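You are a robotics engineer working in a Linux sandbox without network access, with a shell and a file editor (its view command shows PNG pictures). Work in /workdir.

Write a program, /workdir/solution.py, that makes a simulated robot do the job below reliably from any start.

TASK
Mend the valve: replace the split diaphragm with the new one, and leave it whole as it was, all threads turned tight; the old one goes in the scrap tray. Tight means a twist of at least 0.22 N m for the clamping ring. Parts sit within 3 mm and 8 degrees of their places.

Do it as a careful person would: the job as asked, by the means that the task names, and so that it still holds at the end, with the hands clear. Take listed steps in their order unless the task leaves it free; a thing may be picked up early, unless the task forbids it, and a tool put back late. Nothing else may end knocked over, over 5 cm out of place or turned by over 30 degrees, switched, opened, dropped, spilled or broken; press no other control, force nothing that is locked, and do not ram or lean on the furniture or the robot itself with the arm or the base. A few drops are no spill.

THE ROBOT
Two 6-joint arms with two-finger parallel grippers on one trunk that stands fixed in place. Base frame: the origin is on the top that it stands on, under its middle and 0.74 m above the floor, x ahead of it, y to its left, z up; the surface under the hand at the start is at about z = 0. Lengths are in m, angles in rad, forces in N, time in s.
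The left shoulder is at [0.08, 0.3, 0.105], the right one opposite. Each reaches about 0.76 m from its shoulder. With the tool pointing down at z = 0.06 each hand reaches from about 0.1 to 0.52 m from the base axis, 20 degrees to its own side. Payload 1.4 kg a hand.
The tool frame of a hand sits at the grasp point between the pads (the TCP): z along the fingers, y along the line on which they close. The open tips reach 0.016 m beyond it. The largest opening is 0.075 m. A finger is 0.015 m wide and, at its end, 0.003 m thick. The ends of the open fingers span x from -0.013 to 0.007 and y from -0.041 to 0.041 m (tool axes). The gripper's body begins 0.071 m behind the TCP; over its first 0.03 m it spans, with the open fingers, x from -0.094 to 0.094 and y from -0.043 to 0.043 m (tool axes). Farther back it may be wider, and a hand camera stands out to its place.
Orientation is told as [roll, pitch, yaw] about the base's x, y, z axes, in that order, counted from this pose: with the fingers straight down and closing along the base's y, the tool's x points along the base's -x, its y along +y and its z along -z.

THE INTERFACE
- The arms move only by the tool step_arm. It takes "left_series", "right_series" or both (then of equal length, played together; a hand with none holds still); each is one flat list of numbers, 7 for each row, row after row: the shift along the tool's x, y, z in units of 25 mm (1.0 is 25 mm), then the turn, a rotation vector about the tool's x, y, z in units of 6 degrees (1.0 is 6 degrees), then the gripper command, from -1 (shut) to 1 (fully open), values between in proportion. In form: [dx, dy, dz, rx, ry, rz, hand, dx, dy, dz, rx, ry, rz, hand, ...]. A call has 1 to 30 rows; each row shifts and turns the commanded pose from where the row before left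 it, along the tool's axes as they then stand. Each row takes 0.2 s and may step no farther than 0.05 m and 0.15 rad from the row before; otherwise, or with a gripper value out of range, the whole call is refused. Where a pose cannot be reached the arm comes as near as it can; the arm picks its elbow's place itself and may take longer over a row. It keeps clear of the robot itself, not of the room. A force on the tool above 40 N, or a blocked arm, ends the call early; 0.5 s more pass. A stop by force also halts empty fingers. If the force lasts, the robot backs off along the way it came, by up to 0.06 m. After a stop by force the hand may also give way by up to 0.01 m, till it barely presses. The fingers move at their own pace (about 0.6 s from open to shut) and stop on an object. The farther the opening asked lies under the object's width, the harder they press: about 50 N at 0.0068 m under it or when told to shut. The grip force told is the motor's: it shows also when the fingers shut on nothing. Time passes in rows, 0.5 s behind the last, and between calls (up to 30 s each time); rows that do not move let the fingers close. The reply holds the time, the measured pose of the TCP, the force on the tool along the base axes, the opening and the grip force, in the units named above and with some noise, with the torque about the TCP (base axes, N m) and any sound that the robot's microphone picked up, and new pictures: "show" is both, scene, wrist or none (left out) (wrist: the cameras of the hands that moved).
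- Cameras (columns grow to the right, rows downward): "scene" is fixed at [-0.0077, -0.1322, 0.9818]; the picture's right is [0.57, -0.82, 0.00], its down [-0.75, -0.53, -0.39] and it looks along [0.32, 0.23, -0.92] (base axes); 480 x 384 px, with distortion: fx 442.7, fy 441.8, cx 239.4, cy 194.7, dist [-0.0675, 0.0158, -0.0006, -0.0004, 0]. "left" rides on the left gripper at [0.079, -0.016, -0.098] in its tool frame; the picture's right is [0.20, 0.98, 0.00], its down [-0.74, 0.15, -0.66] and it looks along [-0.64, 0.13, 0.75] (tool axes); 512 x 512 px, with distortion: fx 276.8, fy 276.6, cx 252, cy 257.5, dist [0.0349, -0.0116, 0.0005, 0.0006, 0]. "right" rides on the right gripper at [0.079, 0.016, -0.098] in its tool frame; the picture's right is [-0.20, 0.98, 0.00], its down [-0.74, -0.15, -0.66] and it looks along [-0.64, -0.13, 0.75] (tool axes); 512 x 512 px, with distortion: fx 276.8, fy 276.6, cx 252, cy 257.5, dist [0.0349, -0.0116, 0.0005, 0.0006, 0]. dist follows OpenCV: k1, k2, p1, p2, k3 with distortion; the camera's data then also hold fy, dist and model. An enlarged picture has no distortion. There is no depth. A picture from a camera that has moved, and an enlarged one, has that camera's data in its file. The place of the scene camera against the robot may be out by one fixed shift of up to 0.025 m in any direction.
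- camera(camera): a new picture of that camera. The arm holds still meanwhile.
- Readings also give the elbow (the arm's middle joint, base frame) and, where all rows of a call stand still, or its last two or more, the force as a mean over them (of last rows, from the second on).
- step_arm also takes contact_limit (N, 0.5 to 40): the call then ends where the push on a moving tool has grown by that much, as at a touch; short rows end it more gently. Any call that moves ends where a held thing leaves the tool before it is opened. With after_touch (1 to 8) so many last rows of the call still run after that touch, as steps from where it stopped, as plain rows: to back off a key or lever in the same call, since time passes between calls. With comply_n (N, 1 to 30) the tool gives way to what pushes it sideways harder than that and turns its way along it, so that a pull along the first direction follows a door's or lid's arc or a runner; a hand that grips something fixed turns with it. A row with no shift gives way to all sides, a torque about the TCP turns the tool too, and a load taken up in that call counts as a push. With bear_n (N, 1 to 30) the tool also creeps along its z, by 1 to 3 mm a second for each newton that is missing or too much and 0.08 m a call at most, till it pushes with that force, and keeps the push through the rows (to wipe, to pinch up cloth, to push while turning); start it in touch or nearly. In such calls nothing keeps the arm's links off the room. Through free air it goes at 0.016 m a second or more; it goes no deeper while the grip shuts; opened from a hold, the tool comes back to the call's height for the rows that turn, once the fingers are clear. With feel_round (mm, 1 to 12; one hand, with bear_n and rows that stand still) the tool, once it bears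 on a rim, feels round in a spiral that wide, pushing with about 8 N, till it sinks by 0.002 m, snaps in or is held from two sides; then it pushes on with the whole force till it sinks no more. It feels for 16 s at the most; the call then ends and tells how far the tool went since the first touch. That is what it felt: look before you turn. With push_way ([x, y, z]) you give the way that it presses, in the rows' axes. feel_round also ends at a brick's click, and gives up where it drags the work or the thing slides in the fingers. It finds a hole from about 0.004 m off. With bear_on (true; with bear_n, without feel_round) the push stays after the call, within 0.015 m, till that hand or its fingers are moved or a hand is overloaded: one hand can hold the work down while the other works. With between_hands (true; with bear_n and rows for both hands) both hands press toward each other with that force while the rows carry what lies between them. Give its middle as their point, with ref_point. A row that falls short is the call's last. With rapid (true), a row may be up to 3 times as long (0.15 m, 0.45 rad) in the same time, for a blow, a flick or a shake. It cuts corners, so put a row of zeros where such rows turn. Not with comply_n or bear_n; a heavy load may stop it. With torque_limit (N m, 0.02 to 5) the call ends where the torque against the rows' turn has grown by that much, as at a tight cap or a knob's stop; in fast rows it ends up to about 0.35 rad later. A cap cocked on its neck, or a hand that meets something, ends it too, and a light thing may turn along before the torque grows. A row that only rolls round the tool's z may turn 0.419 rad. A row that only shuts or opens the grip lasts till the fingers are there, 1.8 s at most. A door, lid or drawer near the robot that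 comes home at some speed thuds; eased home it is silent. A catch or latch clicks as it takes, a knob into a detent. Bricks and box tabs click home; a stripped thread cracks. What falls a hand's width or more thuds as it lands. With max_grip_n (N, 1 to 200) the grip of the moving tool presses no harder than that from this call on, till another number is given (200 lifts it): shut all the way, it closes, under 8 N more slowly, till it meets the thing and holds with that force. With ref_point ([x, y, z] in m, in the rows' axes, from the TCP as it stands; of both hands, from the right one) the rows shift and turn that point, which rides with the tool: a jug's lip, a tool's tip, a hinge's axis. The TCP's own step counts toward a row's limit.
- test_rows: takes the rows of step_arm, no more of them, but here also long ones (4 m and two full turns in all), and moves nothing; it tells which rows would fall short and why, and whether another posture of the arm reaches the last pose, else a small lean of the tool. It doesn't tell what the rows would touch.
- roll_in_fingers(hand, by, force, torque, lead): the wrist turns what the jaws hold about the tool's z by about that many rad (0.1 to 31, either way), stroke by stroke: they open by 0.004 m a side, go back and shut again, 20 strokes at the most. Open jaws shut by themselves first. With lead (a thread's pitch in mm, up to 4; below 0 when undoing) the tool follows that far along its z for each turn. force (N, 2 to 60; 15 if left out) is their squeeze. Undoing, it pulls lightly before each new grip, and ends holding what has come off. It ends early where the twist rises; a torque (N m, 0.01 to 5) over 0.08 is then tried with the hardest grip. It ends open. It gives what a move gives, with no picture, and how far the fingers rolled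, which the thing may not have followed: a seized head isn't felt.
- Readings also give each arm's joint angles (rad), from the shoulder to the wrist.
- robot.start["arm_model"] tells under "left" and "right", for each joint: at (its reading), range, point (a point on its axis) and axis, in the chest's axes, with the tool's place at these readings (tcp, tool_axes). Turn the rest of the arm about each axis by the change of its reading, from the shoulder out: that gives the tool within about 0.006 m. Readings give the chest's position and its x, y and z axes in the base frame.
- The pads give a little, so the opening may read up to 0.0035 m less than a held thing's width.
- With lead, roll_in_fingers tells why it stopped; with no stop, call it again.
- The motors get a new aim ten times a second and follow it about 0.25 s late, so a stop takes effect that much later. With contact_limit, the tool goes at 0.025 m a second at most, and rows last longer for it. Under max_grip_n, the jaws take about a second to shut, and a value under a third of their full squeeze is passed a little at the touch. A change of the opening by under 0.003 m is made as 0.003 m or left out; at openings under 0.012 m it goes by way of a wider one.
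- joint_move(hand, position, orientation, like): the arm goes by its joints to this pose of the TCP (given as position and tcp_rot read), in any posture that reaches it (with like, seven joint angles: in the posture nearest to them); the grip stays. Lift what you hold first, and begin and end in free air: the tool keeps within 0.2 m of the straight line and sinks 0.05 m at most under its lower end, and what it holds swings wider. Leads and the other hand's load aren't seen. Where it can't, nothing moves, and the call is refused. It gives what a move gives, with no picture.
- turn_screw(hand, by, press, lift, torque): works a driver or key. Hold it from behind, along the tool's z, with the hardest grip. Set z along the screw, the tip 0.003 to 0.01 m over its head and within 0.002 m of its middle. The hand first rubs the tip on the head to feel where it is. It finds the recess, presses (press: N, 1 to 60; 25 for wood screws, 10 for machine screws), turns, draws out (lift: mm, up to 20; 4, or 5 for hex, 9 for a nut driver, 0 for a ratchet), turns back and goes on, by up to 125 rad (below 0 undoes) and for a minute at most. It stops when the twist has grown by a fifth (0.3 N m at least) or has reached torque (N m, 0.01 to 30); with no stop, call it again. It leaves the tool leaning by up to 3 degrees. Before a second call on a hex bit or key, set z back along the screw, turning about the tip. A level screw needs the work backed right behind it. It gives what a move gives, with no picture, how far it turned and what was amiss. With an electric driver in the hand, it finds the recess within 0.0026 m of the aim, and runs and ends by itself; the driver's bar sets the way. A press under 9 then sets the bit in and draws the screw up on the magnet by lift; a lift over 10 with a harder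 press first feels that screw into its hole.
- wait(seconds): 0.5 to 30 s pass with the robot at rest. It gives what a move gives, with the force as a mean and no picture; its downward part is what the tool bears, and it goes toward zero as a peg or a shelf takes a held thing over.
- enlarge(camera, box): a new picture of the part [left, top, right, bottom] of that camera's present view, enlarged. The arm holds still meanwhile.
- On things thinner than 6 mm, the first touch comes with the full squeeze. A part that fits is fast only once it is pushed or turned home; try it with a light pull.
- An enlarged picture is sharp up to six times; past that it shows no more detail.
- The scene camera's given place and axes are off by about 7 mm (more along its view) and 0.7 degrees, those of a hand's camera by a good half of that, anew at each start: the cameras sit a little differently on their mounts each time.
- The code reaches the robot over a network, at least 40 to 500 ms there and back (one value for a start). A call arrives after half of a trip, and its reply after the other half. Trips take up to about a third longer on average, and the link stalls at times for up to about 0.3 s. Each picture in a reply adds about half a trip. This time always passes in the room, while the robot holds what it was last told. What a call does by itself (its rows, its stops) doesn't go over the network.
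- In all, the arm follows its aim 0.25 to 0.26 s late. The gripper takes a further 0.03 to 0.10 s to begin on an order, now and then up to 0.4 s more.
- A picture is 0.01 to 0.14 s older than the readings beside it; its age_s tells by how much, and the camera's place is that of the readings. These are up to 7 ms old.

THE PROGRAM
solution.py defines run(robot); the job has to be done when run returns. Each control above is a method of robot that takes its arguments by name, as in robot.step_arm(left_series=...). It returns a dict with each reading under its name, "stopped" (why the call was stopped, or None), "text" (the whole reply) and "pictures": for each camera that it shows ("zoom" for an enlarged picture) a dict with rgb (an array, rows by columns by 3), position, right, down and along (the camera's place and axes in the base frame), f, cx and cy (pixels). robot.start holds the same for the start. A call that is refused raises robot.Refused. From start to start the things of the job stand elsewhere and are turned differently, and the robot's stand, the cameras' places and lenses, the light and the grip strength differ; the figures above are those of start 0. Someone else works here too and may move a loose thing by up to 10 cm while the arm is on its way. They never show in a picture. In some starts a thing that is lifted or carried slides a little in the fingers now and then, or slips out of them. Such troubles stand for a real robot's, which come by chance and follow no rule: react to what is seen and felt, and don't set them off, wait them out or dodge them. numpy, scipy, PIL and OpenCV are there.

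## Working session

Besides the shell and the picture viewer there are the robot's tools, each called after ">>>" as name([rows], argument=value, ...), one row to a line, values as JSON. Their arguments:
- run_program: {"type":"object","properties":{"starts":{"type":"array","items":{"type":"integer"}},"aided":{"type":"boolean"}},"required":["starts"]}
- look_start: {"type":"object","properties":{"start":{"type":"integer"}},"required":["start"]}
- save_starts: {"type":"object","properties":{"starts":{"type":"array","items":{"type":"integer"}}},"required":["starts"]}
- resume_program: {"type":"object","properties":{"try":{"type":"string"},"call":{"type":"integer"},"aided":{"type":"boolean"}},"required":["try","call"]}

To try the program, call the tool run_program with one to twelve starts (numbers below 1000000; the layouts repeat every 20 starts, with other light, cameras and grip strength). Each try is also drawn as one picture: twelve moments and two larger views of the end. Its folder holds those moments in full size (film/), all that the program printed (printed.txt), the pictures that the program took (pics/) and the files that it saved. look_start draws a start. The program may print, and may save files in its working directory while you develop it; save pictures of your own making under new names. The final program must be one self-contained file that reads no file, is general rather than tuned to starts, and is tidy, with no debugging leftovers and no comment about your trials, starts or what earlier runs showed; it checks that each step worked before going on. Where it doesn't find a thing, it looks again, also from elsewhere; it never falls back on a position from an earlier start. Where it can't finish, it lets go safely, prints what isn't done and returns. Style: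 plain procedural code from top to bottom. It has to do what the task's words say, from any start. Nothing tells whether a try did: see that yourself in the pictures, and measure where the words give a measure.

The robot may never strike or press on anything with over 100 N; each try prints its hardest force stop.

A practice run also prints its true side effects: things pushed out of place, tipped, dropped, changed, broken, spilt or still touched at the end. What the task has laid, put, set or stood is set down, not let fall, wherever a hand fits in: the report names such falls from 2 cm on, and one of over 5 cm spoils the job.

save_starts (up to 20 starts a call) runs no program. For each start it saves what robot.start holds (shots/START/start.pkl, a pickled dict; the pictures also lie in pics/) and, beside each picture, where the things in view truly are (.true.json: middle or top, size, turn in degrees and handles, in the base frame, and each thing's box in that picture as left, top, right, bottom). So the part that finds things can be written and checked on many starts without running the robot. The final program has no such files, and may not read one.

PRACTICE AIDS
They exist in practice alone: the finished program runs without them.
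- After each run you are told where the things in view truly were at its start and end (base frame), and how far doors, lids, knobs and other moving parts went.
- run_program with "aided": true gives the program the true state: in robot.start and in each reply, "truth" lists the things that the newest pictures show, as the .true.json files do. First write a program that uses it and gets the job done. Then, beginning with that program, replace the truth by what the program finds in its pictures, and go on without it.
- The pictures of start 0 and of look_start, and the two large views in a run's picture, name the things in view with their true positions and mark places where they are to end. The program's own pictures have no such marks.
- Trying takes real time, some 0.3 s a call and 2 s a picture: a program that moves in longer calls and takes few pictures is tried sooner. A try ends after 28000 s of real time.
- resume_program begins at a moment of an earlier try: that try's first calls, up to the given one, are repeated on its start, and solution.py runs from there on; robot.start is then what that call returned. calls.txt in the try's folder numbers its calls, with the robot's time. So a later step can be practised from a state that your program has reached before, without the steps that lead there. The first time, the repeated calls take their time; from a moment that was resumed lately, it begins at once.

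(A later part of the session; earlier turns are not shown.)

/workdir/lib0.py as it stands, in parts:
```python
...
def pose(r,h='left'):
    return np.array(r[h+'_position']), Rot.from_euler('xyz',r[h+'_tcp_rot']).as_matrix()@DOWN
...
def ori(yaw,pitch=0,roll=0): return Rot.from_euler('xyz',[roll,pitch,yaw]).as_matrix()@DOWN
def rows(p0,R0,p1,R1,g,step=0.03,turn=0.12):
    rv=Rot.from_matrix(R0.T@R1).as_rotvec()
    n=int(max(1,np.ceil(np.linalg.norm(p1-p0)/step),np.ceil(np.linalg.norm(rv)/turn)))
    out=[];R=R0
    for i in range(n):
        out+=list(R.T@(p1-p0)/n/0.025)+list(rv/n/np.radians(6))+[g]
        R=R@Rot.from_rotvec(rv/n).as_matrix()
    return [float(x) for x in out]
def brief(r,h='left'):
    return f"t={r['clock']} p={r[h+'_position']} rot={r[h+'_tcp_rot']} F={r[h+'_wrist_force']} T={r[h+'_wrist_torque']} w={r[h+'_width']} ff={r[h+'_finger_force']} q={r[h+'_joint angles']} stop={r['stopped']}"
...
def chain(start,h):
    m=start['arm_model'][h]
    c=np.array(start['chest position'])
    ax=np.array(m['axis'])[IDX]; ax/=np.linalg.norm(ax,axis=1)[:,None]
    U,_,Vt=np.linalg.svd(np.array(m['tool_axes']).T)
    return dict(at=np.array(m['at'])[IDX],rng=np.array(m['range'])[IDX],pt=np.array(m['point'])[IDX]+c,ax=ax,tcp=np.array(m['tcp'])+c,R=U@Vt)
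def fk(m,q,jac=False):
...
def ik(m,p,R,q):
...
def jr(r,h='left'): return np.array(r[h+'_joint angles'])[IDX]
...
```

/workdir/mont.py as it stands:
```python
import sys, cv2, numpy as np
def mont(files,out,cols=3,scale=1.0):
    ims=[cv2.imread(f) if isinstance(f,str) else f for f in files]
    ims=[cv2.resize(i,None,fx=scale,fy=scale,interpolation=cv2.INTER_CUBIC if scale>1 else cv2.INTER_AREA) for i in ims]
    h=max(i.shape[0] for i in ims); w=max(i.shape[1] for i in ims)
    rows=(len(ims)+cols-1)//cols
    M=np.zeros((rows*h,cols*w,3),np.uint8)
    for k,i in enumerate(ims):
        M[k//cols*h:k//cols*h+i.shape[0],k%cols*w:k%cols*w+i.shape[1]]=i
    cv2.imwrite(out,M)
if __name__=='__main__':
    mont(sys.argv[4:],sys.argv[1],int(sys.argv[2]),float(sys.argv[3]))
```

```bash
cd /workdir; cut -c1-200 runs/004_start0/printed.txt | sed 's/  */ /g'
```

```text
joint 0
5.0 cmd [40. 0. 0. 0. 0. 0.] meas [ 31.2 -14.2 6.9 4.3 -7. 8.7] read-ik [ 0.5 1.1 -2.3 0.7 0.3 -0.4] [-1.1, 0.9, -0.7]
6.8 cmd [40. 0. 0. 0. 0. 0.] meas [ 32.4 -13.7 5.8 4.9 -7. 10. ] read-ik [ 0.3 0.5 -1.2 0.1 0.3 -1.6] [0.3, 1.0, -1.2]
8.5 cmd [40. 0. 0. 0. 0. 0.] meas [ 32.8 -14.2 5.8 4.3 -7. 8.4] read-ik [-0.1 3. -3.2 0.7 0.3 -0. ] [-0.2, 0.8, -0.5]
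9.4 cmd [45. 0. 0. 0. 0. 0.] meas [ 37.1 -13. 3.8 6.2 -7. 9.7] read-ik [ 1.6 -0.1 0.8 -1.2 0.3 0.7] [-0.2, 0.9, -0.6]
10.4 cmd [50. 0. 0. 0. 0. 0.] meas [ 43. -13.9 5. 3.9 -7. 10.6] read-ik [ 0.6 0.8 -0.3 0.1 0.3 -0.2] [-0.4, 0.5, -0.7]
11.3 cmd [40. 0. 0. 0. 0. 0.] meas [ 42.1 -13.7 4.7 4. -7. 9.6] read-ik [-0.4 0.6 -2.1 0. 0.3 -1.3] [-0.2, 0.1, -0.1]
13.1 cmd [40. 0. 0. 0. 0. 0.] meas [ 41.4 -13.4 4.8 3.7 -7. 10. ] read-ik [ 0.3 0.3 -2.2 0.3 0.3 -1.6] [-0.5, 0.0, 0.4]
14.8 cmd [40. 0. 0. 0. 0. 0.] meas [ 41.7 -13.4 4.7 3.7 -7. 8.2] read-ik [ 0. 2.3 -2.1 0.3 0.3 0.1] [-0.5, 0.7, -0.7]
15.8 cmd [30. 0. 0. 0. 0. 0.] meas [ 37.1 -13.5 6.4 2. -7. 9.7] read-ik [ 1.6 2.3 -3.8 2. 0.3 -1.3] [-0.6, 0.0, 0.1]
16.7 cmd [20. 0. 0. 0. 0. 0.] meas [ 29.7 -12.2 4. 3.1 -7. 9.3] read-ik [-0. 1. -1.4 0.9 2.3 1.1] [-0.5, -0.1, -0.1]
17.6 cmd [10. 0. 0. 0. 0. 0.] meas [ 20.8 -11.8 4.5 3.2 -5. 10.4] read-ik [-0.1 1.6 -1.9 0.7 0.3 -0. ] [0.1, 0.0, -0.2]
18.6 cmd [0. 0. 0. 0. 0. 0.] meas [13. -9.7 1.4 5.3 -5. 11.6] read-ik [-1.3 -0.4 1.2 -1.3 0.3 -1.2] [0.0, -0.2, -0.1]
19.5 cmd [-40. 0. 0. 0. 0. 0.] meas [-30. -9.4 2.4 3. -5. 10.6] read-ik [ 0.6 1.2 -1.8 1. 0.3 -0.2] [-0.3, 0.6, 0.6]
21.2 cmd [-40. 0. 0. 0. 0. 0.] meas [-31.6 -8.3 1.2 4. -5. 11. ] read-ik [ 0.3 0.1 -0.6 -0. 0.3 -0.6] [-1.3, 0.3, 0.5]
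23.0 cmd [-40. 0. 0. 0. 0. 0.] meas [-32. -8.5 1.9 3.6 -5. 10.5] read-ik [ 0.7 0.3 -1.3 0.4 0.3 -0.2] [-0.8, -0.2, 0.1]
23.9 cmd [-20. 0. 0. 0. 0. 0.] meas [-26.1 -10.6 4.8 2.7 -6. 9.5] read-ik [-0.3 2.4 -4.2 1.3 1.3 0.9] [-0.2, -0.6, 0.3]
24.9 cmd [0. 0. 0. 0. 0. 0.] meas [ -5. -11.4 4.4 2.9 -5. 10.5] read-ik [-0.3 1.2 -1.8 1.1 0.3 -0.2] [0.0, 1.2, -1.0]
joint 1
25.8 cmd [ 0. 40. 0. 0. 0. 0.] meas [-3.6 29.6 1.9 5.5 -4.2 10. ] read-ik [ 0.3 1.2 -1.3 -0.5 0.5 0.4] [-0.5, 0.0, 0.1]
27.5 cmd [ 0. 40. 0. 0. 0. 0.] meas [-3.1 30.8 1.9 5.3 -3.2 11.5] read-ik [-0.2 1.1 -1.3 -0.4 -0.5 -1.1] [-0.2, 1.4, -0.6]
29.3 cmd [ 0. 40. 0. 0. 0. 0.] meas [-2.9 30.9 1.7 5.4 -4.2 9.7] read-ik [-0.5 0.9 -1.1 -0.4 0.5 0.7] [-0.4, 1.0, -0.8]
30.2 cmd [ 0. 45. 0. 0. 0. 0.] meas [-3. 31.4 1.4 5.1 -4.2 9.6] read-ik [-0.3 0.4 -0.8 -0.1 0.5 0.8] [0.2, 0.4, 1.0]
31.2 cmd [ 0. 50. 0. 0. 0. 0.] meas [-2.1 34.2 1.2 4.6 -4.2 10.4] read-ik [-0.2 -0.3 -0.6 -0.6 0.5 -0.1] [0.1, 1.9, 0.2]
32.1 cmd [ 0. 40. 0. 0. 0. 0.] meas [-2.5 34. 1.8 4.2 -4.2 10. ] read-ik [-0.8 1.9 -1.2 -0.2 0.5 -1.7] [-0.5, 0.1, 0.2]
33.9 cmd [ 0. 40. 0. 0. 0. 0.] meas [-2.7 34. 1.8 4.2 -5.1 7.8] read-ik [-0.6 1.9 -1.2 -0.2 0.4 -0.5] [-0.3, 1.0, 0.3]
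35.6 cmd [ 0. 40. 0. 0. 0. 0.] meas [-1.6 34.3 1.8 3.9 -3.1 9. ] read-ik [-1.7 1.6 -1.2 0.1 -1.6 -1.6] [0.3, 0.4, 0.8]
36.5 cmd [ 0. 30. 0. 0. 0. 0.] meas [-3. 34.2 1.1 4.6 -5.1 7.6] read-ik [-0.3 1.6 -0.5 0.4 0.4 -0.2] [-0.9, 0.2, -0.9]
37.5 cmd [ 0. 20. 0. 0. 0. 0.] meas [-3.1 33.9 1.1 5. -5.1 7.4] read-ik [-0.2 -0.1 -0.5 0. 0.4 -0.1] [-0.4, 0.5, -0.5]
38.4 cmd [ 0. 10. 0. 0. 0. 0.] meas [-3.4 32.3 1.9 3.8 -5.1 7.2] read-ik [ 0.1 1.5 -1.3 1.2 0.4 0.2] [-0.6, 0.0, -0.4]
39.4 cmd [0. 0. 0. 0. 0. 0.] meas [-3.3 29.5 0.4 5.1 -5.1 7.3] read-ik [-0. -0.7 0.2 -0.1 0.4 0.1] [-0.5, -0.4, -0.2]
40.3 cmd [ 0. -40. 0. 0. 0. 0.] meas [ -5.3 -21.2 2.2 2.9 -7. 5.3] read-ik [-0. 1. -1.6 1.1 0.3 0.1] [-0.2, -1.2, -0.1]
42.0 cmd [ 0. -40. 0. 0. 0. 0.] meas [ -6.1 -22.7 0.1 3.7 -7. 4.5] read-ik [0.8 0.6 0.6 0.3 0.3 0.9] [0.4, -0.1, 0.1]
43.8 cmd [ 0. -40. 0. 0. 0. 0.] meas [ -5.8 -22.9 -0.2 4.1 -7. 4.8] read-ik [ 0.5 0.7 0.8 -0.1 0.3 0.6] [0.6, 0.0, 0.0]
44.7 cmd [ 0. -20. 0. 0. 0. 0.] meas [ -4.5 -22.3 -0.1 3.4 -5. 6.1] read-ik [ 1.1 0.2 0.7 0.6 0.3 -0.7] [0.3, 1.5, -0.4]
45.7 cmd [0. 0. 0. 0. 0. 0.] meas [ -2.9 -15.8 1.7 2.2 -5. 5.7] read-ik [-0.4 0.7 -2.1 1.8 0.3 1.7] [0.0, 0.9, -0.5]
joint 2
46.6 cmd [ 0. 0. 40. 0. 0. 0.] meas [ -3.4 -11.5 21.9 3.7 -4. 5.2] read-ik [ 0.1 0.3 -0.2 0.3 0.3 0.2] [0.8, -0.2, 1.1]
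48.3 cmd [ 0. 0. 40. 0. 0. 0.] meas [ -3.2 -11.9 24.6 2.4 -4. 5.4] read-ik [-0.2 1.8 -3. 1.6 0.3 -0. ] [-0.3, 0.5, 0.7]
50.1 cmd [ 0. 0. 40. 0. 0. 0.] meas [ -3.4 -11.5 25.6 2.9 -4. 5.2] read-ik [ 0. 1.3 -2. 1.1 0.3 0.2] [1.0, 0.2, 1.1]
51.0 cmd [ 0. 0. 45. 0. 0. 0.] meas [ -3. -11.9 31.5 2.4 -3. 5.5] read-ik [ 0.7 1.7 -0.8 1.6 -0.7 -0.2] [1.1, 0.7, 1.9]
51.9 cmd [ 0. 0. 50. 0. 0. 0.] meas [ -2.6 -10.6 37. 3.5 -3. 6. ] read-ik [ 0.3 0.4 -1.4 0.5 -0.7 -0.6] [0.0, -0.4, -0.1]
53.0 cmd [ 0. 0. 40. 0. 0. 0.] meas [ -2.7 -10.9 37.5 3.4 -3. 5.8] read-ik [-0.6 0.7 -1.9 0.6 -0.7 -0.5] [0.3, -0.8, 0.4]
54.8 cmd [ 0. 0. 40. 0. 0. 0.] meas [ -2.7 -11. 37.9 3. -3. 5.8] read-ik [-0.6 0.8 -2.3 1. -0.7 -0.5] [0.2, -0.8, 1.1]
56.5 cmd [ 0. 0. 40. 0. 0. 0.] meas [ -2.6 -11.5 39. 2.5 -3. 6. ] read-ik [-0.7 1.4 -1.4 1.5 -0.7 -0.6] [0.0, -1.1, 0.7]
57.5 cmd [ 0. 0. 30. 0. 0. 0.] meas [ -2.2 -11.4 38.9 2.5 -3. 6.4] read-ik [-0.1 1.2 -1.3 1.5 -0.7 -1. ] [-0.5, 0.6, -0.5]
58.4 cmd [ 0. 0. 20. 0. 0. 0.] meas [ -3.3 -10.9 38.2 2.6 -5. 5.2] read-ik [ 0. 0.7 -2.6 1.4 0.3 0.1] [-1.1, 1.0, -1.4]
59.4 cmd [ 0. 0. 10. 0. 0. 0.] meas [ -3.7 -11. 32.3 2.6 -5. 4.9] read-ik [ 0.4 0.8 -1.7 1.4 0.3 0.5] [-1.7, 0.9, -1.7]
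60.3 cmd [0. 0. 0. 0. 0. 0.] meas [ -3.5 -11. 15.6 2.5 -5. 7.1] read-ik [ 0.2 0.9 -1.9 1.5 0.3 -1.7] [-0.4, 0.8, -0.1]
61.2 cmd [ 0. 0. -40. 0. 0. 0.] meas [ -3. -11.2 -17. 2.3 -7. 5.6] read-ik [-0.4 1. -3.4 1.7 0.3 1.8] [-0.8, 1.1, -0.9]
63.0 cmd [ 0. 0. -40. 0. 0. 0.] meas [ -2.8 -11.6 -18. 1.7 -7. 5.8] read-ik [-0.5 1.5 -2.4 2.3 0.3 1.6] [-1.2, 1.9, -1.8]
64.7 cmd [ 0. 0. -40. 0. 0. 0.] meas [ -2.9 -11. -19.2 2.2 -7. 5.7] read-ik [-0.4 0.8 -2.2 1.8 0.3 -0.3] [-1.1, 1.5, -2.1]
65.6 cmd [ 0. 0. -20. 0. 0. 0.] meas [ -2. -11.4 -18.3 1.7 -5. 6.6] read-ik [-1.3 1.3 -3.1 0.3 0.3 -1.2] [-0.1, -0.2, 0.3]
66.6 cmd [0. 0. 0. 0. 0. 0.] meas [ -2.6 -9.5 -14.9 2.4 -5. 6. ] read-ik [ 0.2 -0.7 -1.5 -0.4 0.3 -0.6] [0.7, 0.2, 0.8]
joint 3
67.5 cmd [ 0. 0. 0. 40. 0. 0.] meas [ -2.3 -10.6 -11.2 23.8 -3. 5.3] read-ik [-0. 0.4 -2.2 0.2 -0.7 0.1] [0.0, -1.2, 1.1]
69.2 cmd [ 0. 0. 0. 40. 0. 0.] meas [ -2.2 -10.3 -11.1 32.4 -4. 5.4] read-ik [-0.1 0.1 -2.3 0.6 0.3 -0. ] [-0.1, -0.1, 0.8]
71.0 cmd [ 0. 0. 0. 40. 0. 0.] meas [ -2.2 -9.4 -11.6 33. -4. 5.4] read-ik [-0.1 1.3 -1.8 0. 0.3 -0. ] [-0.5, -0.7, 0.6]
71.9 cmd [ 0. 0. 0. 45. 0. 0.] meas [ -1.3 -9.6 -11. 34.6 -3. 5.2] read-ik [-1. -0.6 -2.4 0.4 -0.7 0.1] [-0.7, -0.2, 0.5]
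72.8 cmd [ 0. 0. 0. 50. 0. 0.] meas [ -2.4 -10.3 -10.7 38. -4. 4.2] read-ik [ 0.1 0.1 -2.6 -0. 0.3 -0.8] [-0.2, -1.2, 1.0]
73.8 cmd [ 0. 0. 0. 40. 0. 0.] meas [ -1.7 -10.5 -9.7 37.2 -4. 4.8] read-ik [-0.6 2.3 -3.7 0.8 0.3 0.5] [0.2, -0.2, 0.5]
75.5 cmd [ 0. 0. 0. 40. 0. 0.] meas [ -1.6 -8.7 -11.1 38.8 -4. 4. ] read-ik [-0.7 0.5 -0.3 -0.8 0.3 1.4] [-0.2, 0.0, 0.4]
77.3 cmd [ 0. 0. 0. 40. 0. 0.] meas [ -1.3 -9. -10.4 38.3 -4. 4.3] read-ik [-1. 0.8 -1. -0.3 0.3 1.1] [-0.3, 0.4, 0.6]
78.2 cmd [ 0. 0. 0. 30. 0. 0.] meas [ -1.8 -7.9 -11.2 38.2 -4. 5.7] read-ik [-0.5 -0.2 -0.2 -0.2 0.3 -0.4] [0.0, -0.7, 0.6]
79.1 cmd [ 0. 0. 0. 20. 0. 0.] meas [-1.3 -9.6 -8.5 30.1 -4. 6.2] read-ik [-1. 1.4 -2.9 0.9 0.3 -0.9] [0.0, 0.3, 1.1]
80.2 cmd [ 0. 0. 0. 10. 0. 0.] meas [-1.6 -9.9 -9. 23.9 -5. 6. ] read-ik [-0.7 1.8 -2.4 0.1 0.3 -0.6] [-0.2, 0.3, 1.1]
81.2 cmd [0. 0. 0. 0. 0. 0.] meas [-2.3 -7.8 -9.8 12.6 -5. 5.3] read-ik [-0. -0.4 -1.6 -0.6 0.3 0.1] [-0.6, -0.7, 0.6]
82.1 cmd [ 0. 0. 0. -40. 0. 0.] meas [ -1.7 -9.3 -9.2 -20.5 -7. 5.8] read-ik [-0.6 1.1 -2.2 1.5 0.3 1.5] [0.0, -0.5, 0.5]
83.8 cmd [ 0. 0. 0. -40. 0. 0.] meas [ 0.6 -9.2 -9. -26.9 -4.9 7.2] read-ik [-0.9 1. -0.4 0.9 0.2 0.2] [0.1, -0.3, 0.9]
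85.5 cmd [ 0. 0. 0. -40. 0. 0.] meas [ 0.6 -7.3 -10.6 -25.1 -4.9 7.2] read-ik [-0.9 -0.8 1.2 -0.9 0.2 0.2] [0.2, 1.2, 0.5]
86.5 cmd [ 0. 0. 0. -20. 0. 0.] meas [ -1.2 -8.3 -8.9 -25.7 -5. 5.3] read-ik [-1.1 0.2 -0.5 -0.3 0.3 0. ] [0.5, -0.1, 0.7]
87.5 cmd [0. 0. 0. 0. 0. 0.] meas [ -0.9 -8. -8.4 -11.6 -5. 4.7] read-ik [ 0.5 -0.2 -1. 1.6 0.3 0.7] [0.3, 0.4, -0.1]
joint 4
88.5 cmd [ 0. 0. 0. 0. 40. 0.] meas [-2.4 -8.7 -8.3 -9. 19. 5.1] read-ik [ 0.1 0.6 -1.1 -0. 0.3 0.2] [-0.3, 0.6, -0.3]
90.2 cmd [ 0. 0. 0. 0. 40. 0.] meas [ -2.3 -9.3 -6.7 -10. 28. 5.3] read-ik [-0.1 1.1 -0.7 1. 0.3 0.1] [0.8, 0.0, 0.2]
91.9 cmd [ 0. 0. 0. 0. 40. 0.] meas [-2.4 -8.7 -6.8 -9.5 28. 5.2] read-ik [ 0.1 0.6 -0.6 0.5 0.3 0.2] [0.7, 0.5, 0.0]
92.8 cmd [ 0. 0. 0. 0. 45. 0.] meas [-1.8 -8.9 -6.6 -7.5 31. 5.8] read-ik [-0.5 0.7 -0.8 0.5 0.3 -0.4] [-0.2, -0.2, 0.1]
93.8 cmd [ 0. 0. 0. 0. 50. 0.] meas [-1. -9.9 -5.3 -7.9 37. 4.6] read-ik [-1.3 1.7 -2.1 0.9 -0.7 0.8] [-0.7, -0.9, 1.9]
94.7 cmd [ 0. 0. 0. 0. 40. 0.] meas [-0.1 -8.8 -5.9 -6.3 38. 5.5] read-ik [-0.2 0.6 -1.5 -0.7 0.3 -0.1] [-0.5, 0.0, 1.0]
96.5 cmd [ 0. 0. 0. 0. 40. 0.] meas [ 0.2 -9.1 -5.2 -6.8 38. 5.7] read-ik [-0.5 0.9 -2.2 -0.2 0.3 -0.4] [0.9, 0.9, 0.0]
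98.2 cmd [ 0. 0. 0. 0. 40. 0.] meas [ 0.2 -9.1 -5.2 -6.8 38. 5.7] read-ik [-0.5 0.9 -1.2 1.8 0.3 -0.4] [0.4, 0.4, 0.1]
99.2 cmd [ 0. 0. 0. 0. 30. 0.] meas [ 0.4 -7.8 -5.3 -3.9 37. 5.9] read-ik [-0.7 1.6 -2.1 0.9 -0.7 -0.6] [0.4, -0.8, -0.4]
100.2 cmd [ 0. 0. 0. 0. 20. 0.] meas [ 0.6 -8.4 -3.8 -4.8 35. 6.1] read-ik [-0.9 0.2 -2.6 1.8 0.3 -0.8] [-0.1, -1.0, 0.6]
101.1 cmd [ 0. 0. 0. 0. 10. 0.] meas [ 0.8 -7.9 -4.8 -3.3 25. 4.4] read-ik [-1.1 -0.3 -1.6 0.3 -0.7 1. ] [0.2, -0.4, 0.4]
102.0 cmd [0. 0. 0. 0. 0. 0.] meas [-0.9 -8.2 -3.9 -4. 12. 4.7] read-ik [ 0.6 2. -2.5 1. 0.3 0.7] [0.6, -1.0, 0.0]
103.0 cmd [ 0. 0. 0. 0. -40. 0.] meas [ -0.1 -6.4 -6. -1.6 -21. 5.4] read-ik [-0.2 0.2 -0.3 -0.4 0.3 -0.1] [-0.3, -0.3, 0.4]
104.7 cmd [ 0. 0. 0. 0. -40. 0.] meas [ -0.3 -8.5 -2.1 -3.4 -30. 5.3] read-ik [-0. 2.4 -4.3 1.4 0.3 0.1] [0.4, 0.0, 1.1]
106.5 cmd [ 0. 0. 0. 0. -40. 0.] meas [ -0.3 -6.6 -4. -1.3 -30. 5.3] read-ik [-0. 0.5 -2.4 -0.7 -1.7 0.1] [0.4, -0.7, 0.5]
107.4 cmd [ 0. 0. 0. 0. -20. 0.] meas [ -0.1 -7. -3.2 -1.8 -28. 5.5] read-ik [-0.2 0.8 -3.2 -0.2 0.3 -0.1] [-0.2, 0.2, 0.8]
108.3 cmd [0. 0. 0. 0. 0. 0.] meas [ -0.4 -7.7 -2.4 -3.8 -16. 4.2] read-ik [ 0.1 1.6 -1.9 0.8 0.3 1.2] [0.1, 0.8, -0.1]
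joint 5
109.3 cmd [ 0. 0. 0. 0. 0. 40.] meas [ 0.8 -8.3 -1.5 -4.4 -6.7 25.4] read-ik [ 0.9 2.1 -2.9 2.4 0. 1. ] [0.2, -0.3, 0.0]
111.0 cmd [ 0. 0. 0. 0. 0. 40.] meas [ 1. -8. -1.8 -4.4 -6.6 30.6] read-ik [ 0.7 1.8 -2.6 2.4 -0.1 0.8] [-1.5, 2.0, -0.5]
112.7 cmd [ 0. 0. 0. 0. 0. 40.] meas [ 1.1 -6.3 -3.5 -2.4 -6.7 31.7] read-ik [ 0.6 0.2 -0.9 0.4 -0. -0.3] [0.4, 1.1, 0.3]
113.7 cmd [ 0. 0. 0. 0. 0. 45.] meas [-0.4 -6.7 -3. -2.5 -6.6 35.2] read-ik [ 0. 0.5 -3.3 0.5 -0.1 0.2] [-0.1, 0.1, -0.1]
114.6 cmd [ 0. 0. 0. 0. 0. 50.] meas [ 0.4 -6.4 -3.4 -2.4 -6.6 36.9] read-ik [-0.7 0.2 -3. 0.4 -0.1 -0.6] [-0.1, 0.8, 0.4]
115.6 cmd [ 0. 0. 0. 0. 0. 40.] meas [ 0.4 -6.7 -2.7 -2.9 -6.6 38.9] read-ik [-0.7 0.5 -3.7 0.9 -0.1 -0.6] [-0.6, 0.3, -0.5]
117.3 cmd [ 0. 0. 0. 0. 0. 40.] meas [ 0.5 -6.7 -2.7 -2.9 -6.6 38.1] read-ik [-0.8 2.5 -3.7 0.9 -0.1 0.3] [0.2, 0.8, -0.4]
119.0 cmd [ 0. 0. 0. 0. 0. 40.] meas [ 0.5 -6.7 -2.2 -3.3 -6.6 38.1] read-ik [-0.8 2.6 -4.2 1.3 -0.1 0.3] [-0.2, 0.4, -1.2]
120.0 cmd [ 0. 0. 0. 0. 0. 30.] meas [-0.5 -6.5 -2.5 -3.2 -6.6 37.1] read-ik [ 0.1 2.3 -3.9 1.2 -0.1 -0.7] [0.0, 1.5, 0.0]
120.9 cmd [ 0. 0. 0. 0. 0. 20.] meas [-0.2 -6.3 -2.8 -3.2 -6.7 33.4] read-ik [-0.1 0.1 -1.6 0.1 -0.1 0. ] [0.1, -0.7, 1.7]
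121.8 cmd [ 0. 0. 0. 0. 0. 10.] meas [-0.1 -6.5 -2. -3.6 -6.7 26.4] read-ik [-0.2 2.4 -2.4 1.6 0. -0.1] [-1.1, 0.2, 1.5]
122.8 cmd [0. 0. 0. 0. 0. 0.] meas [ 0.7 -6.8 -2.5 -2.8 -6.9 16.3] read-ik [-1. 0.6 -1.9 -0.2 0.2 -0.9] [0.8, -0.3, 0.3]
123.7 cmd [ 0. 0. 0. 0. 0. -40.] meas [ 0.4 -6.6 -2.4 -2.9 -7.3 -17. ] read-ik [ 1.3 2.4 -2. 0.9 0.6 -0.6] [-0.6, 0.2, -0.5]
125.5 cmd [ 0. 0. 0. 0. 0. -40.] meas [ 0.7 -5. -4. -0.8 -7.3 -24.8] read-ik [ 1. 0.8 -0.4 -1.2 0.6 0.1] [0.0, 0.6, -0.2]
127.2 cmd [ 0. 0. 0. 0. 0. -40.] meas [ 0.7 -5. -3.6 -1.2 -7.3 -24.8] read-ik [ 1. 0.9 -0.8 -0.8 0.6 0.1] [0.3, 0.5, -0.6]
128.2 cmd [ 0. 0. 0. 0. 0. -20.] meas [ 0.4 -6.4 -2.3 -3.2 -7.3 -24.1] read-ik [-0.7 2.2 -2.1 0.2 0.6 1.4] [0.5, -1.3, 1.2]
129.1 cmd [0. 0. 0. 0. 0. 0.] meas [ -1.2 -6.6 -1.6 -3.7 -7.3 -16.6] read-ik [ 0.9 2.4 -2.8 0.7 0.5 1. ] [0.6, -1.9, 0.5]
```

```bash
cd /workdir; cat >> lib0.py <<'EOF'
class Arm:
    def __init__(s,robot,h,r=None,cmd=None):
        s.robot=robot;s.h=h;s.r=r or robot.start
        s.m=chain(pickle.load(open('/workdir/shots/0/start.pkl','rb')) if 'arm_model' not in s.r else s.r,h)
        s.p,s.R=cmd or pose(s.r,h); s.g=1
    def go(s,p,R=None,g=None,step=0.03,turn=0.12,hold=0,**kw):
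        p=np.array(p,float); R=s.R if R is None else R
        if g is not None: s.g=g
        ser=rows(s.p,s.R,p,R,s.g,step,turn)+[0,0,0,0,0,0,s.g]*hold
        s.r=s.robot.step_arm(**{s.h+'_series':ser},**kw); s.p,s.R=p,R
        return s.r
    def servo(s,p,R=None,n=3):
        R=s.R if R is None else R
        qd=ik(s.m,np.array(p,float),R,jr(s.r,s.h))
        db=np.array([.007,.015,.015,.010,.010,.011])
        for k in range(n):
            pm,Rm=pose(s.r,s.h); qm=ik(s.m,pm,Rm,jr(s.r,s.h))
            e=qd-qm
            q=qd+np.clip(e/0.002,-1,1)*db*(np.abs(e)>0.001)
            s.go(*fk(s.m,q),hold=3)
        s.go(p,R,hold=1)
        return s.r
def cam(pic):
    return np.array(pic['position']),np.array([pic['right'],pic['down'],pic['along']])
def project(pic,P,pose=None):
    c,Rc=pose or cam(pic)
    X=(np.atleast_2d(P)-c)@Rc.T
    x=X[:,0]/X[:,2];y=X[:,1]/X[:,2]
    if 'dist' in pic:
        k1,k2,p1,p2,k3=pic['dist'];r2=x*x+y*y;k=1+k1*r2+k2*r2*r2+k3*r2**3
        x,y=x*k+2*p1*x*y+p2*(r2+2*x*x),y*k+p1*(r2+2*y*y)+2*p2*x*y
    return np.c_[pic['f']*x+pic['cx'],pic.get('fy',pic['f'])*y+pic['cy']]
def zoom(robot,h,pic,P,half):
    u=project(pic,P)[0]
    H,W=pic['rgb'].shape[:2]
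    u=np.clip(u,half,[W-half,H-half])
    return robot.enlarge(camera=h,box=[int(u[0]-half),int(u[1]-half),int(u[0]+half),int(u[1]+half)])['pictures']['zoom']
EOF
cat > solution.py <<'EOF'
import sys; sys.path.insert(0,'/workdir')
from lib0 import *
def run(robot):
    L=Arm(robot,'left');Rr=Arm(robot,'right')
    V=np.array([0.198,0.054,0])
    yaw=np.arctan2(0.054-0.3,0.198-0.06)
    L.go([0.33,0.294,0.17],ori(0))
    L.go(V+[0,0,0.16],ori(yaw))
    D=[]
    def rec(A,P=V+[0,0,0.03],half=150):
        pic=robot.camera(camera=A.h)['pictures'][A.h]
        z=zoom(robot,A.h,pic,P,half)
        D.append((A.h,{k:v for k,v in A.r.items() if k!='pictures'},pic,z))
    for d,y,pi,ro in [([0,0,.16],0,0,0),([0,0,.135],0,0,0),([0,0,.135],.8,0,0),([0,0,.135],1.6,0,0),([0,0,.135],-.8,0,0),([0,0,.135],-1.6,0,0),([0,0,.135],0,0,0),([-.02,.04,.14],0,0,0),([.04,.02,.14],0,0,0),([0,0,.14],0,0.2,0),([0,0,.14],0,-0.2,0),([0,0,.14],0,0,0.2),([0,0,.14],0,0,-0.2),([0,0,.135],0,0,0)]:
        L.go(V+d,ori(yaw+y,pi,ro))
        L.servo(V+d,ori(yaw+y,pi,ro),2); print(V+d,yaw+y,brief(L.r)[:90])
        rec(L)
    yr=np.arctan2(0.054+0.3,0.198-0.06)
    Rr.go([0.3,-0.25,0.16],ori(0.5))
    u=np.array([np.cos(yr),np.sin(yr),0])
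    Rr.go(V-0.12*u+[0,0,0.12],ori(yr,-0.6))
    Rr.go(V-0.10*u+[0,0,0.07],ori(yr,-0.8),hold=4)
    rec(Rr,V+[0,0,0.06],120)
    rec(Rr,V+[0,0,0.13],80)
    L.go(V+[0,0,0.135],ori(yaw+1.57),hold=4)
    rec(Rr,V+[0,0,0.14],80)
    L.go(V+[0,0,0.135],ori(yaw+.8),hold=4,g=-0.3)
    rec(Rr,V+[0,0,0.14],80)
    pickle.dump(D,open('D.pkl','wb'))
EOF
```

```text
(no output)
```

>>> run_program(starts=[0])

```text
start 0: the program ran to its end; ended at 116 s after 99 calls; force stops 0; side effects: none; picture: runs/005_start0/film.png
truly, at the start (base frame, m): returned valve body middle [0.198, 0.054, 0.024], turned -145.0 degrees; new diaphragm middle [0.281, 0.202, 0.019], turned 41.0 degrees; solenoid coil middle [0.2, 0.051, 0.077], turned -145.0 degrees; clamping ring middle [0.198, 0.054, 0.049], turned -145.0 degrees; coil cap middle [0.198, 0.054, 0.104], turned -145.0 degrees; scrap tray top [0.306, -0.139, 0.004], turned -61.0 degrees; valve repair tray middle [0.298, 0.293, 0.006], turned -94.0 degrees; scrap tray middle [0.306, -0.139, 0.014], turned -61.0 degrees; solenoid valve leaflet middle [0.603, 0.131, 0.133], turned -94.0 degrees
truly, at the end (base frame, m): returned valve body middle [0.198, 0.054, 0.024], turned -145.0 degrees; new diaphragm middle [0.281, 0.202, 0.019], turned 41.0 degrees; solenoid coil middle [0.2, 0.051, 0.077], turned -145.0 degrees; clamping ring middle [0.198, 0.054, 0.049], turned -145.0 degrees; coil cap middle [0.198, 0.054, 0.104], turned -145.0 degrees; scrap tray top [0.306, -0.139, 0.004], turned -61.0 degrees; scrap tray middle [0.306, -0.139, 0.014], turned -61.0 degrees; valve repair tray middle [0.298, 0.293, 0.006], turned -94.0 degrees; solenoid valve leaflet middle [0.603, 0.131, 0.133],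 turned -94.0 degrees
[0.198 0.054 0.16 ] -1.059565614517107 t=9.2 p=[0.1983, 0.0543, 0.1603] rot=[-0.002, 0.003, -1.061] F=[0.1, 0.6, -0.7] T=[0.04, 0
[0.198 0.054 0.135] -1.059565614517107 t=15.1 p=[0.1974, 0.0535, 0.1326] rot=[-0.002, 0.009, -1.061] F=[-0.4, 0.1, -0.1] T=[0.0, 
[0.198 0.054 0.135] -0.259565614517107 t=22.2 p=[0.1971, 0.0536, 0.1336] rot=[0.004, 0.005, -0.262] F=[-0.3, -0.3, -0.1] T=[0.01,
[0.198 0.054 0.135] 0.540434385482893 t=29.4 p=[0.1976, 0.0537, 0.1341] rot=[0.004, 0.002, 0.538] F=[0.6, -0.2, 0.1] T=[0.0, 0.0
[0.198 0.054 0.135] -1.8595656145171071 t=39.4 p=[0.1982, 0.0539, 0.1337] rot=[-0.003, 0.003, -1.86] F=[0.8, -0.5, -0.2] T=[0.0, 0
[0.198 0.054 0.135] -2.659565614517107 t=46.4 p=[0.1978, 0.0538, 0.1333] rot=[-0.007, 0.0, -2.658] F=[-0.4, -1.4, 0.0] T=[-0.01, 
[0.198 0.054 0.135] -1.059565614517107 t=54.9 p=[0.1974, 0.0545, 0.1337] rot=[0.0, 0.003, -1.063] F=[-0.3, 0.6, -0.2] T=[0.02, 0.
[0.178 0.094 0.14 ] -1.059565614517107 t=61.0 p=[0.1773, 0.0944, 0.1391] rot=[0.0, 0.004, -1.063] F=[-0.3, -0.8, -0.5] T=[-0.03, 
[0.238 0.074 0.14 ] -1.059565614517107 t=67.3 p=[0.238, 0.0737, 0.1397] rot=[0.0, 0.0, -1.06] F=[0.5, 0.2, -0.1] T=[0.01, -0.02, 
[0.198 0.054 0.14 ] -1.059565614517107 t=73.3 p=[0.2097, 0.0617, 0.1381] rot=[-0.002, 0.129, -1.058] F=[-1.5, 1.9, 0.1] T=[-0.01,
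[0.198 0.054 0.14 ] -1.059565614517107 t=79.8 p=[0.2102, 0.06, 0.1379] rot=[-0.002, -0.251, -1.052] F=[0.7, -0.9, 0.6] T=[0.02, 0
[0.198 0.054 0.14 ] -1.059565614517107 t=86.1 p=[0.2097, 0.0616, 0.1373] rot=[0.199, -0.061, -1.058] F=[1.2, 0.6, 0.2] T=[0.03, -
[0.198 0.054 0.14 ] -1.059565614517107 t=92.6 p=[0.2083, 0.0606, 0.1375] rot=[-0.199, -0.059, -1.056] F=[-0.5, -0.6, -0.2] T=[-0.
[0.198 0.054 0.135] -1.059565614517107 t=98.7 p=[0.2115, 0.0599, 0.1331] rot=[-0.002, -0.058, -1.061] F=[0.8, -0.8, 1.5] T=[0.03,
```

```bash
cd /workdir; d=$(ls -d runs/* | tail -1); python3 mont.py v/a.png 3 1.0 $(ls $d/pics/*zoom.png | tail -n 6)
```

```text
(no output)
```

View /workdir/v/a.png

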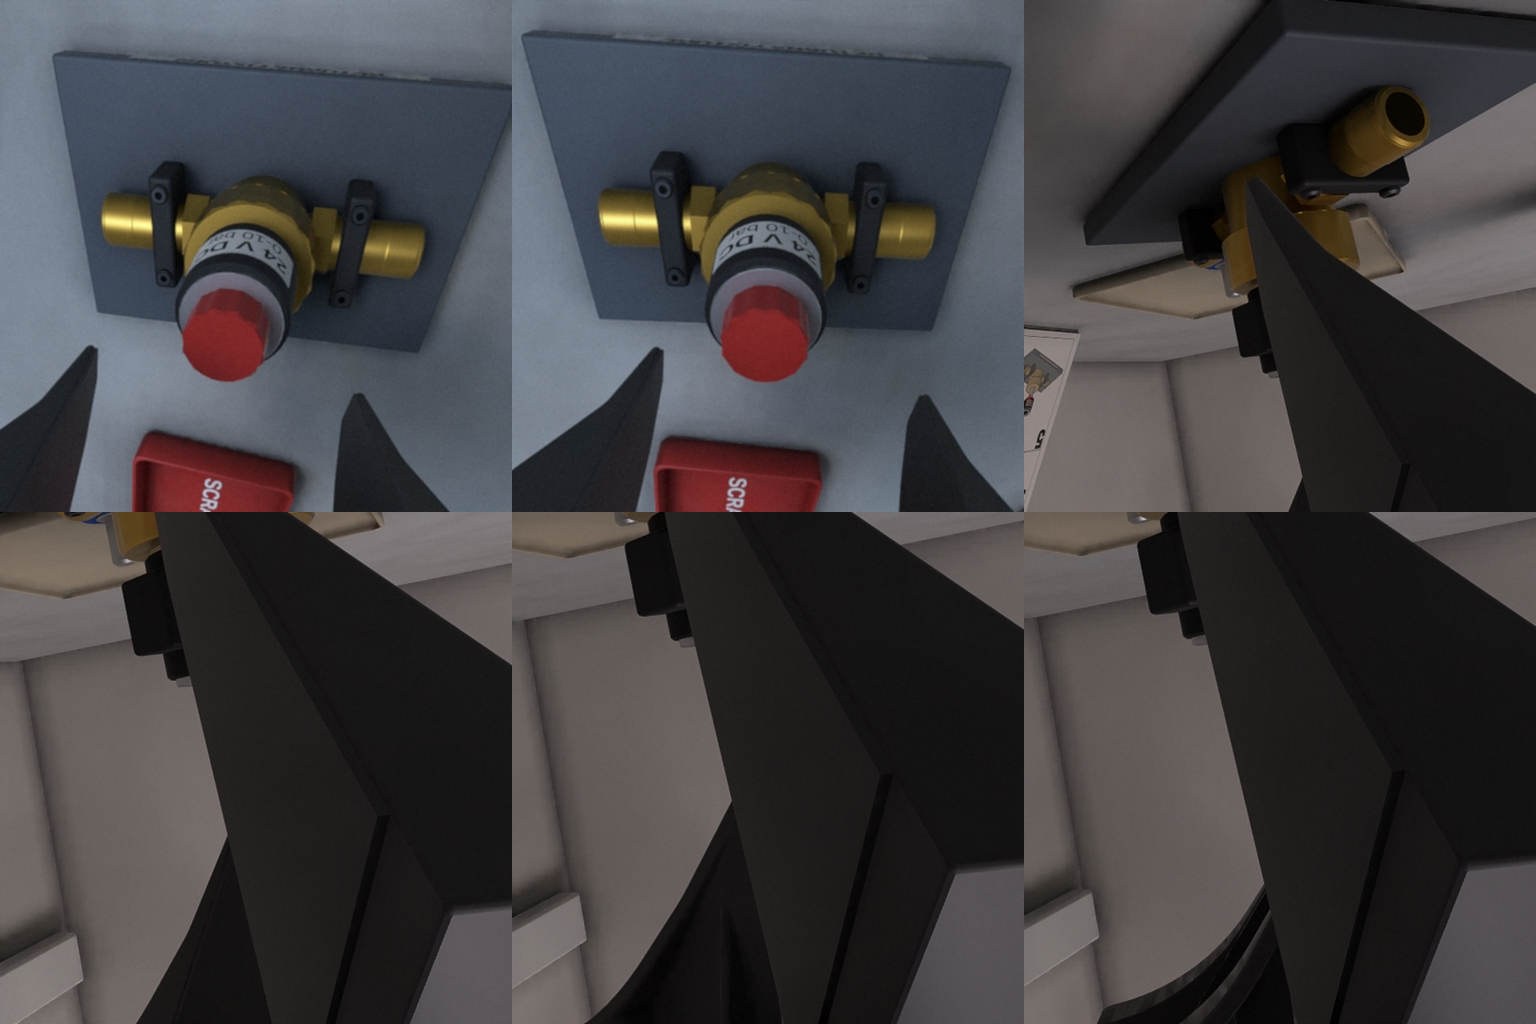

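```bash
cd /workdir; cat > t1.py <<'EOF'
from lib0 import *
import cv2
from mont import mont
D=pickle.load(open('runs/005_start0/D.pkl','rb'))
V=np.array([0.198,0.054,0]);Rv=Rot.from_euler('z',-145,degrees=True).as_matrix()
ims=[]
for h,r,pic,z in D[:9]:
    im=z['rgb'][...,::-1].copy()
    P=np.array([[1,1],[1,-1],[-1,-1],[-1,1]])*[.085,.055]
    u=project(z,np.c_[P,[.01]*4]@Rv.T+V)
    cv2.polylines(im,[np.int32(u*16)],True,(0,255,0),1,cv2.LINE_AA,4)
    a=np.linspace(0,6.283,40)
    u=project(z,np.c_[.013*np.cos(a),.013*np.sin(a),a*0+.111]+V)
    cv2.polylines(im,[np.int32(u*16)],True,(0,255,0),1,cv2.LINE_AA,4)
    ims.append(im)
    p,R=pose(r,h);c,Rc=cam(pic)
    print(R.T@(c-p),(Rc@R)[2])
mont(ims,'v/a.png',3,1.0)
for s in range(6):
    st=pickle.load(open(f'shots/{s}/start.pkl','rb'));pic=st['pictures']['left']
    p,R=pose(st);c,Rc=cam(pic)
    print(s,R.T@(c-p),(Rc@R)[2],pic['f'],pic['cx'],pic['cy'],pic['rgb'].shape,pic.get('dist'))
EOF
python3 t1.py
```

```text
[ 0.0776 -0.0174 -0.0986] [-0.6429  0.1326  0.7544]
[ 0.0779 -0.0167 -0.0987] [-0.644   0.1328  0.7536]
[ 0.0782 -0.0175 -0.0989] [-0.6415  0.1324  0.7556]
[ 0.0793 -0.0172 -0.0987] [-0.6425  0.1326  0.7547]
[ 0.0776 -0.0159 -0.0985] [-0.6438  0.1304  0.7541]
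[ 0.0782 -0.0153 -0.0987] [-0.6437  0.1332  0.7536]
[ 0.0774 -0.0167 -0.099 ] [-0.6426  0.1312  0.7549]
[ 0.0777 -0.017  -0.0987] [-0.6437  0.1311  0.7539]
[ 0.0774 -0.0169 -0.0988] [-0.6435  0.1324  0.754 ]
0 [ 0.0787 -0.0175 -0.0988] [-0.642   0.133   0.7551] 276.8 252.0 257.5 (512, 512, 3) [ 0.0349 -0.0116  0.0005  0.0006  0.    ]
1 [ 0.0787 -0.0154 -0.0984] [-0.6449  0.1329  0.7527] 276.8 252.0 257.5 (512, 512, 3) [ 0.0349 -0.0116  0.0005  0.0006  0.    ]
2 [ 0.0788 -0.0174 -0.0984] [-0.6424  0.1327  0.7547] 276.8 252.0 257.5 (512, 512, 3) [ 0.0349 -0.0116  0.0005  0.0006  0.    ]
3 [ 0.0783 -0.0173 -0.0988] [-0.6431  0.1331  0.7542] 276.8 252.0 257.5 (512, 512, 3) [ 0.0349 -0.0116  0.0005  0.0006  0.    ]
4 [ 0.0796 -0.0165 -0.0987] [-0.6435  0.1339  0.7537] 276.8 252.0 257.5 (512, 512, 3) [ 0.0349 -0.0116  0.0005  0.0006  0.    ]
5 [ 0.0798 -0.016  -0.0989] [-0.6431  0.1322  0.7542] 276.8 252.0 257.5 (512, 512, 3) [ 0.0349 -0.0116  0.0005  0.0006  0.    ]
```

View /workdir/v/a.png

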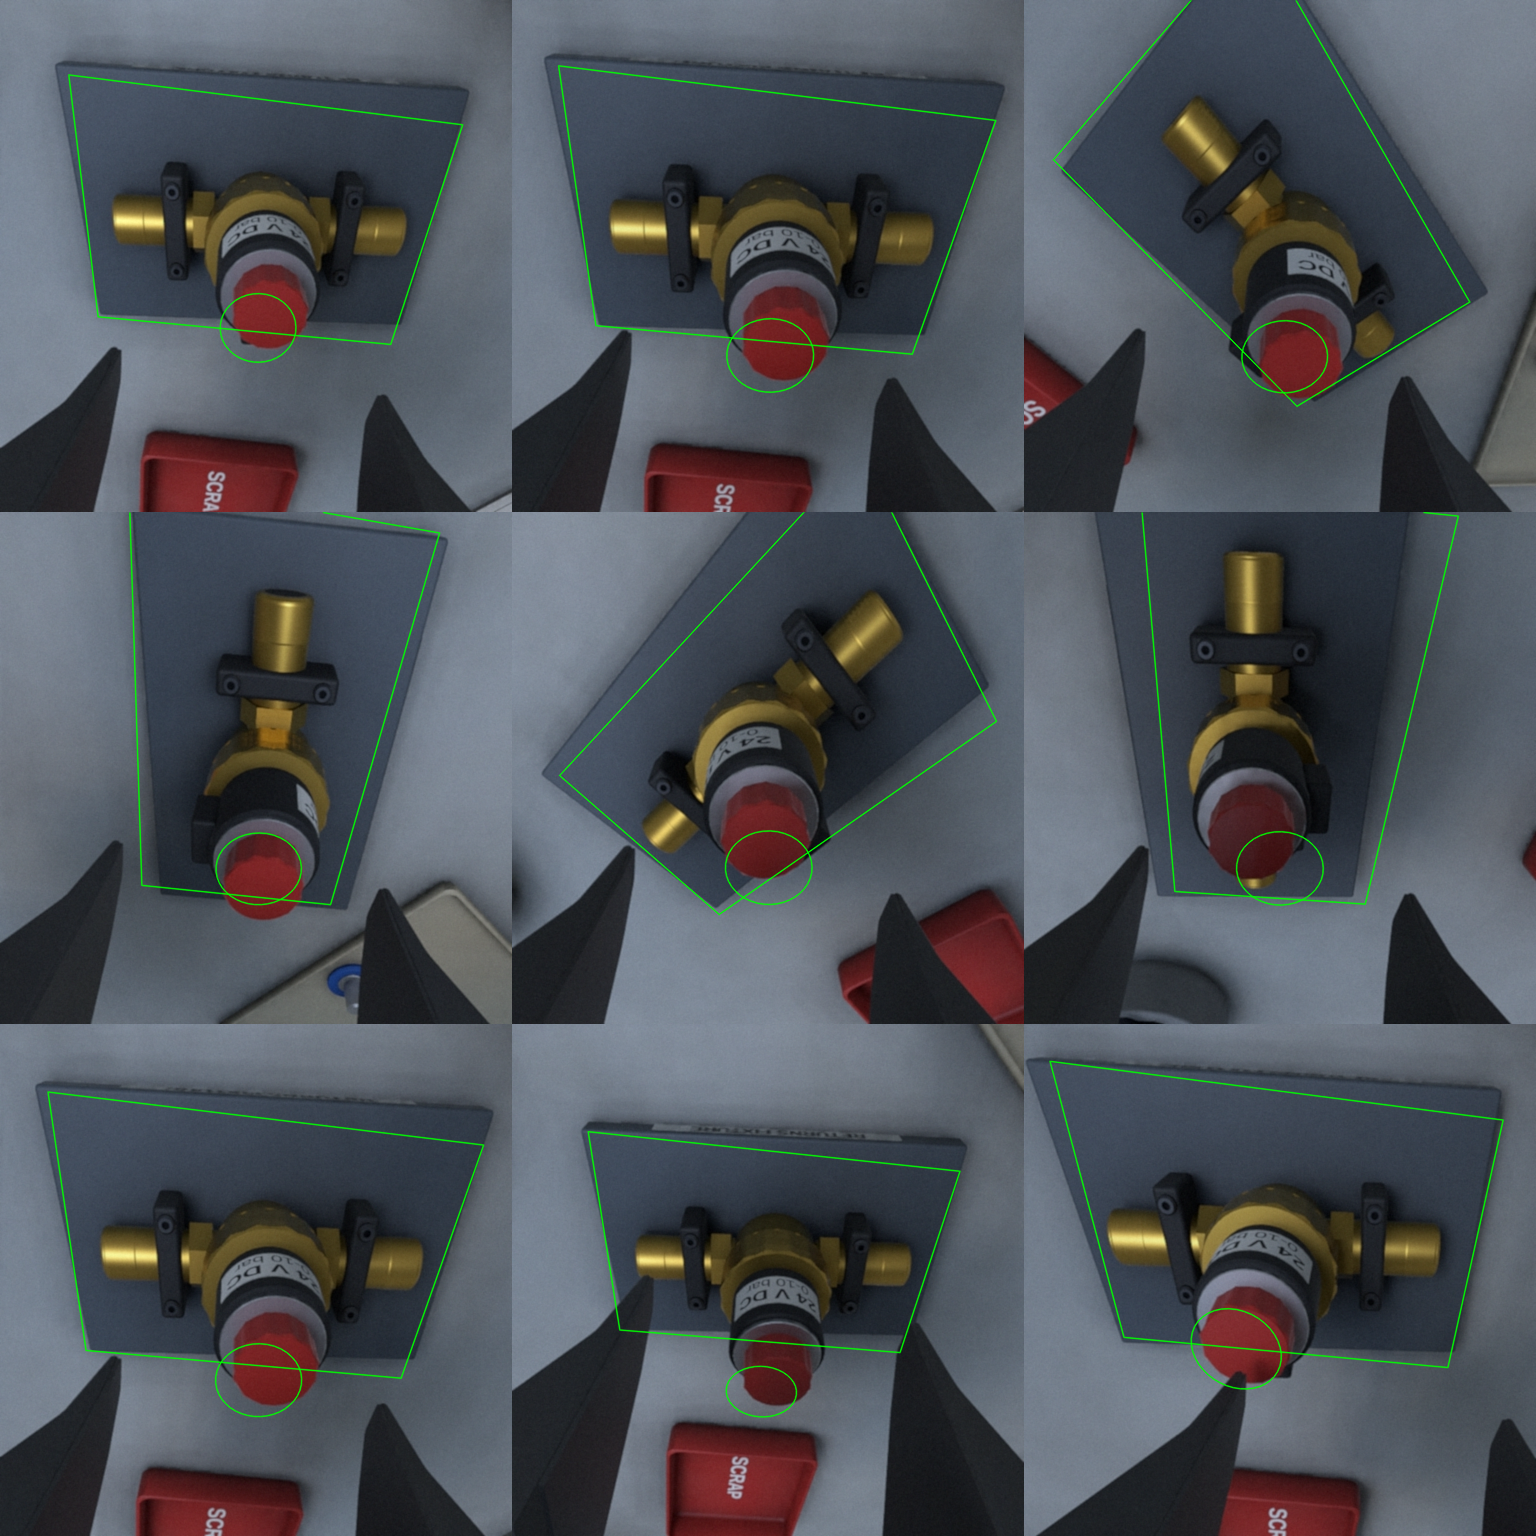

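```bash
cd /workdir; python3 - <<'EOF'
import cv2,glob
from mont import mont
f=sorted(glob.glob('runs/005_start0/pics/*zoom.png'))
ims=[cv2.imread(x) for x in f]
g=lambda i:(255*(i/255.)**0.7).astype('uint8')
mont([g(ims[3][50:420,100:400]),g(ims[2][50:420,100:400])],'v/a.png',2,2.6)
EOF
```

```text
(no output)
```

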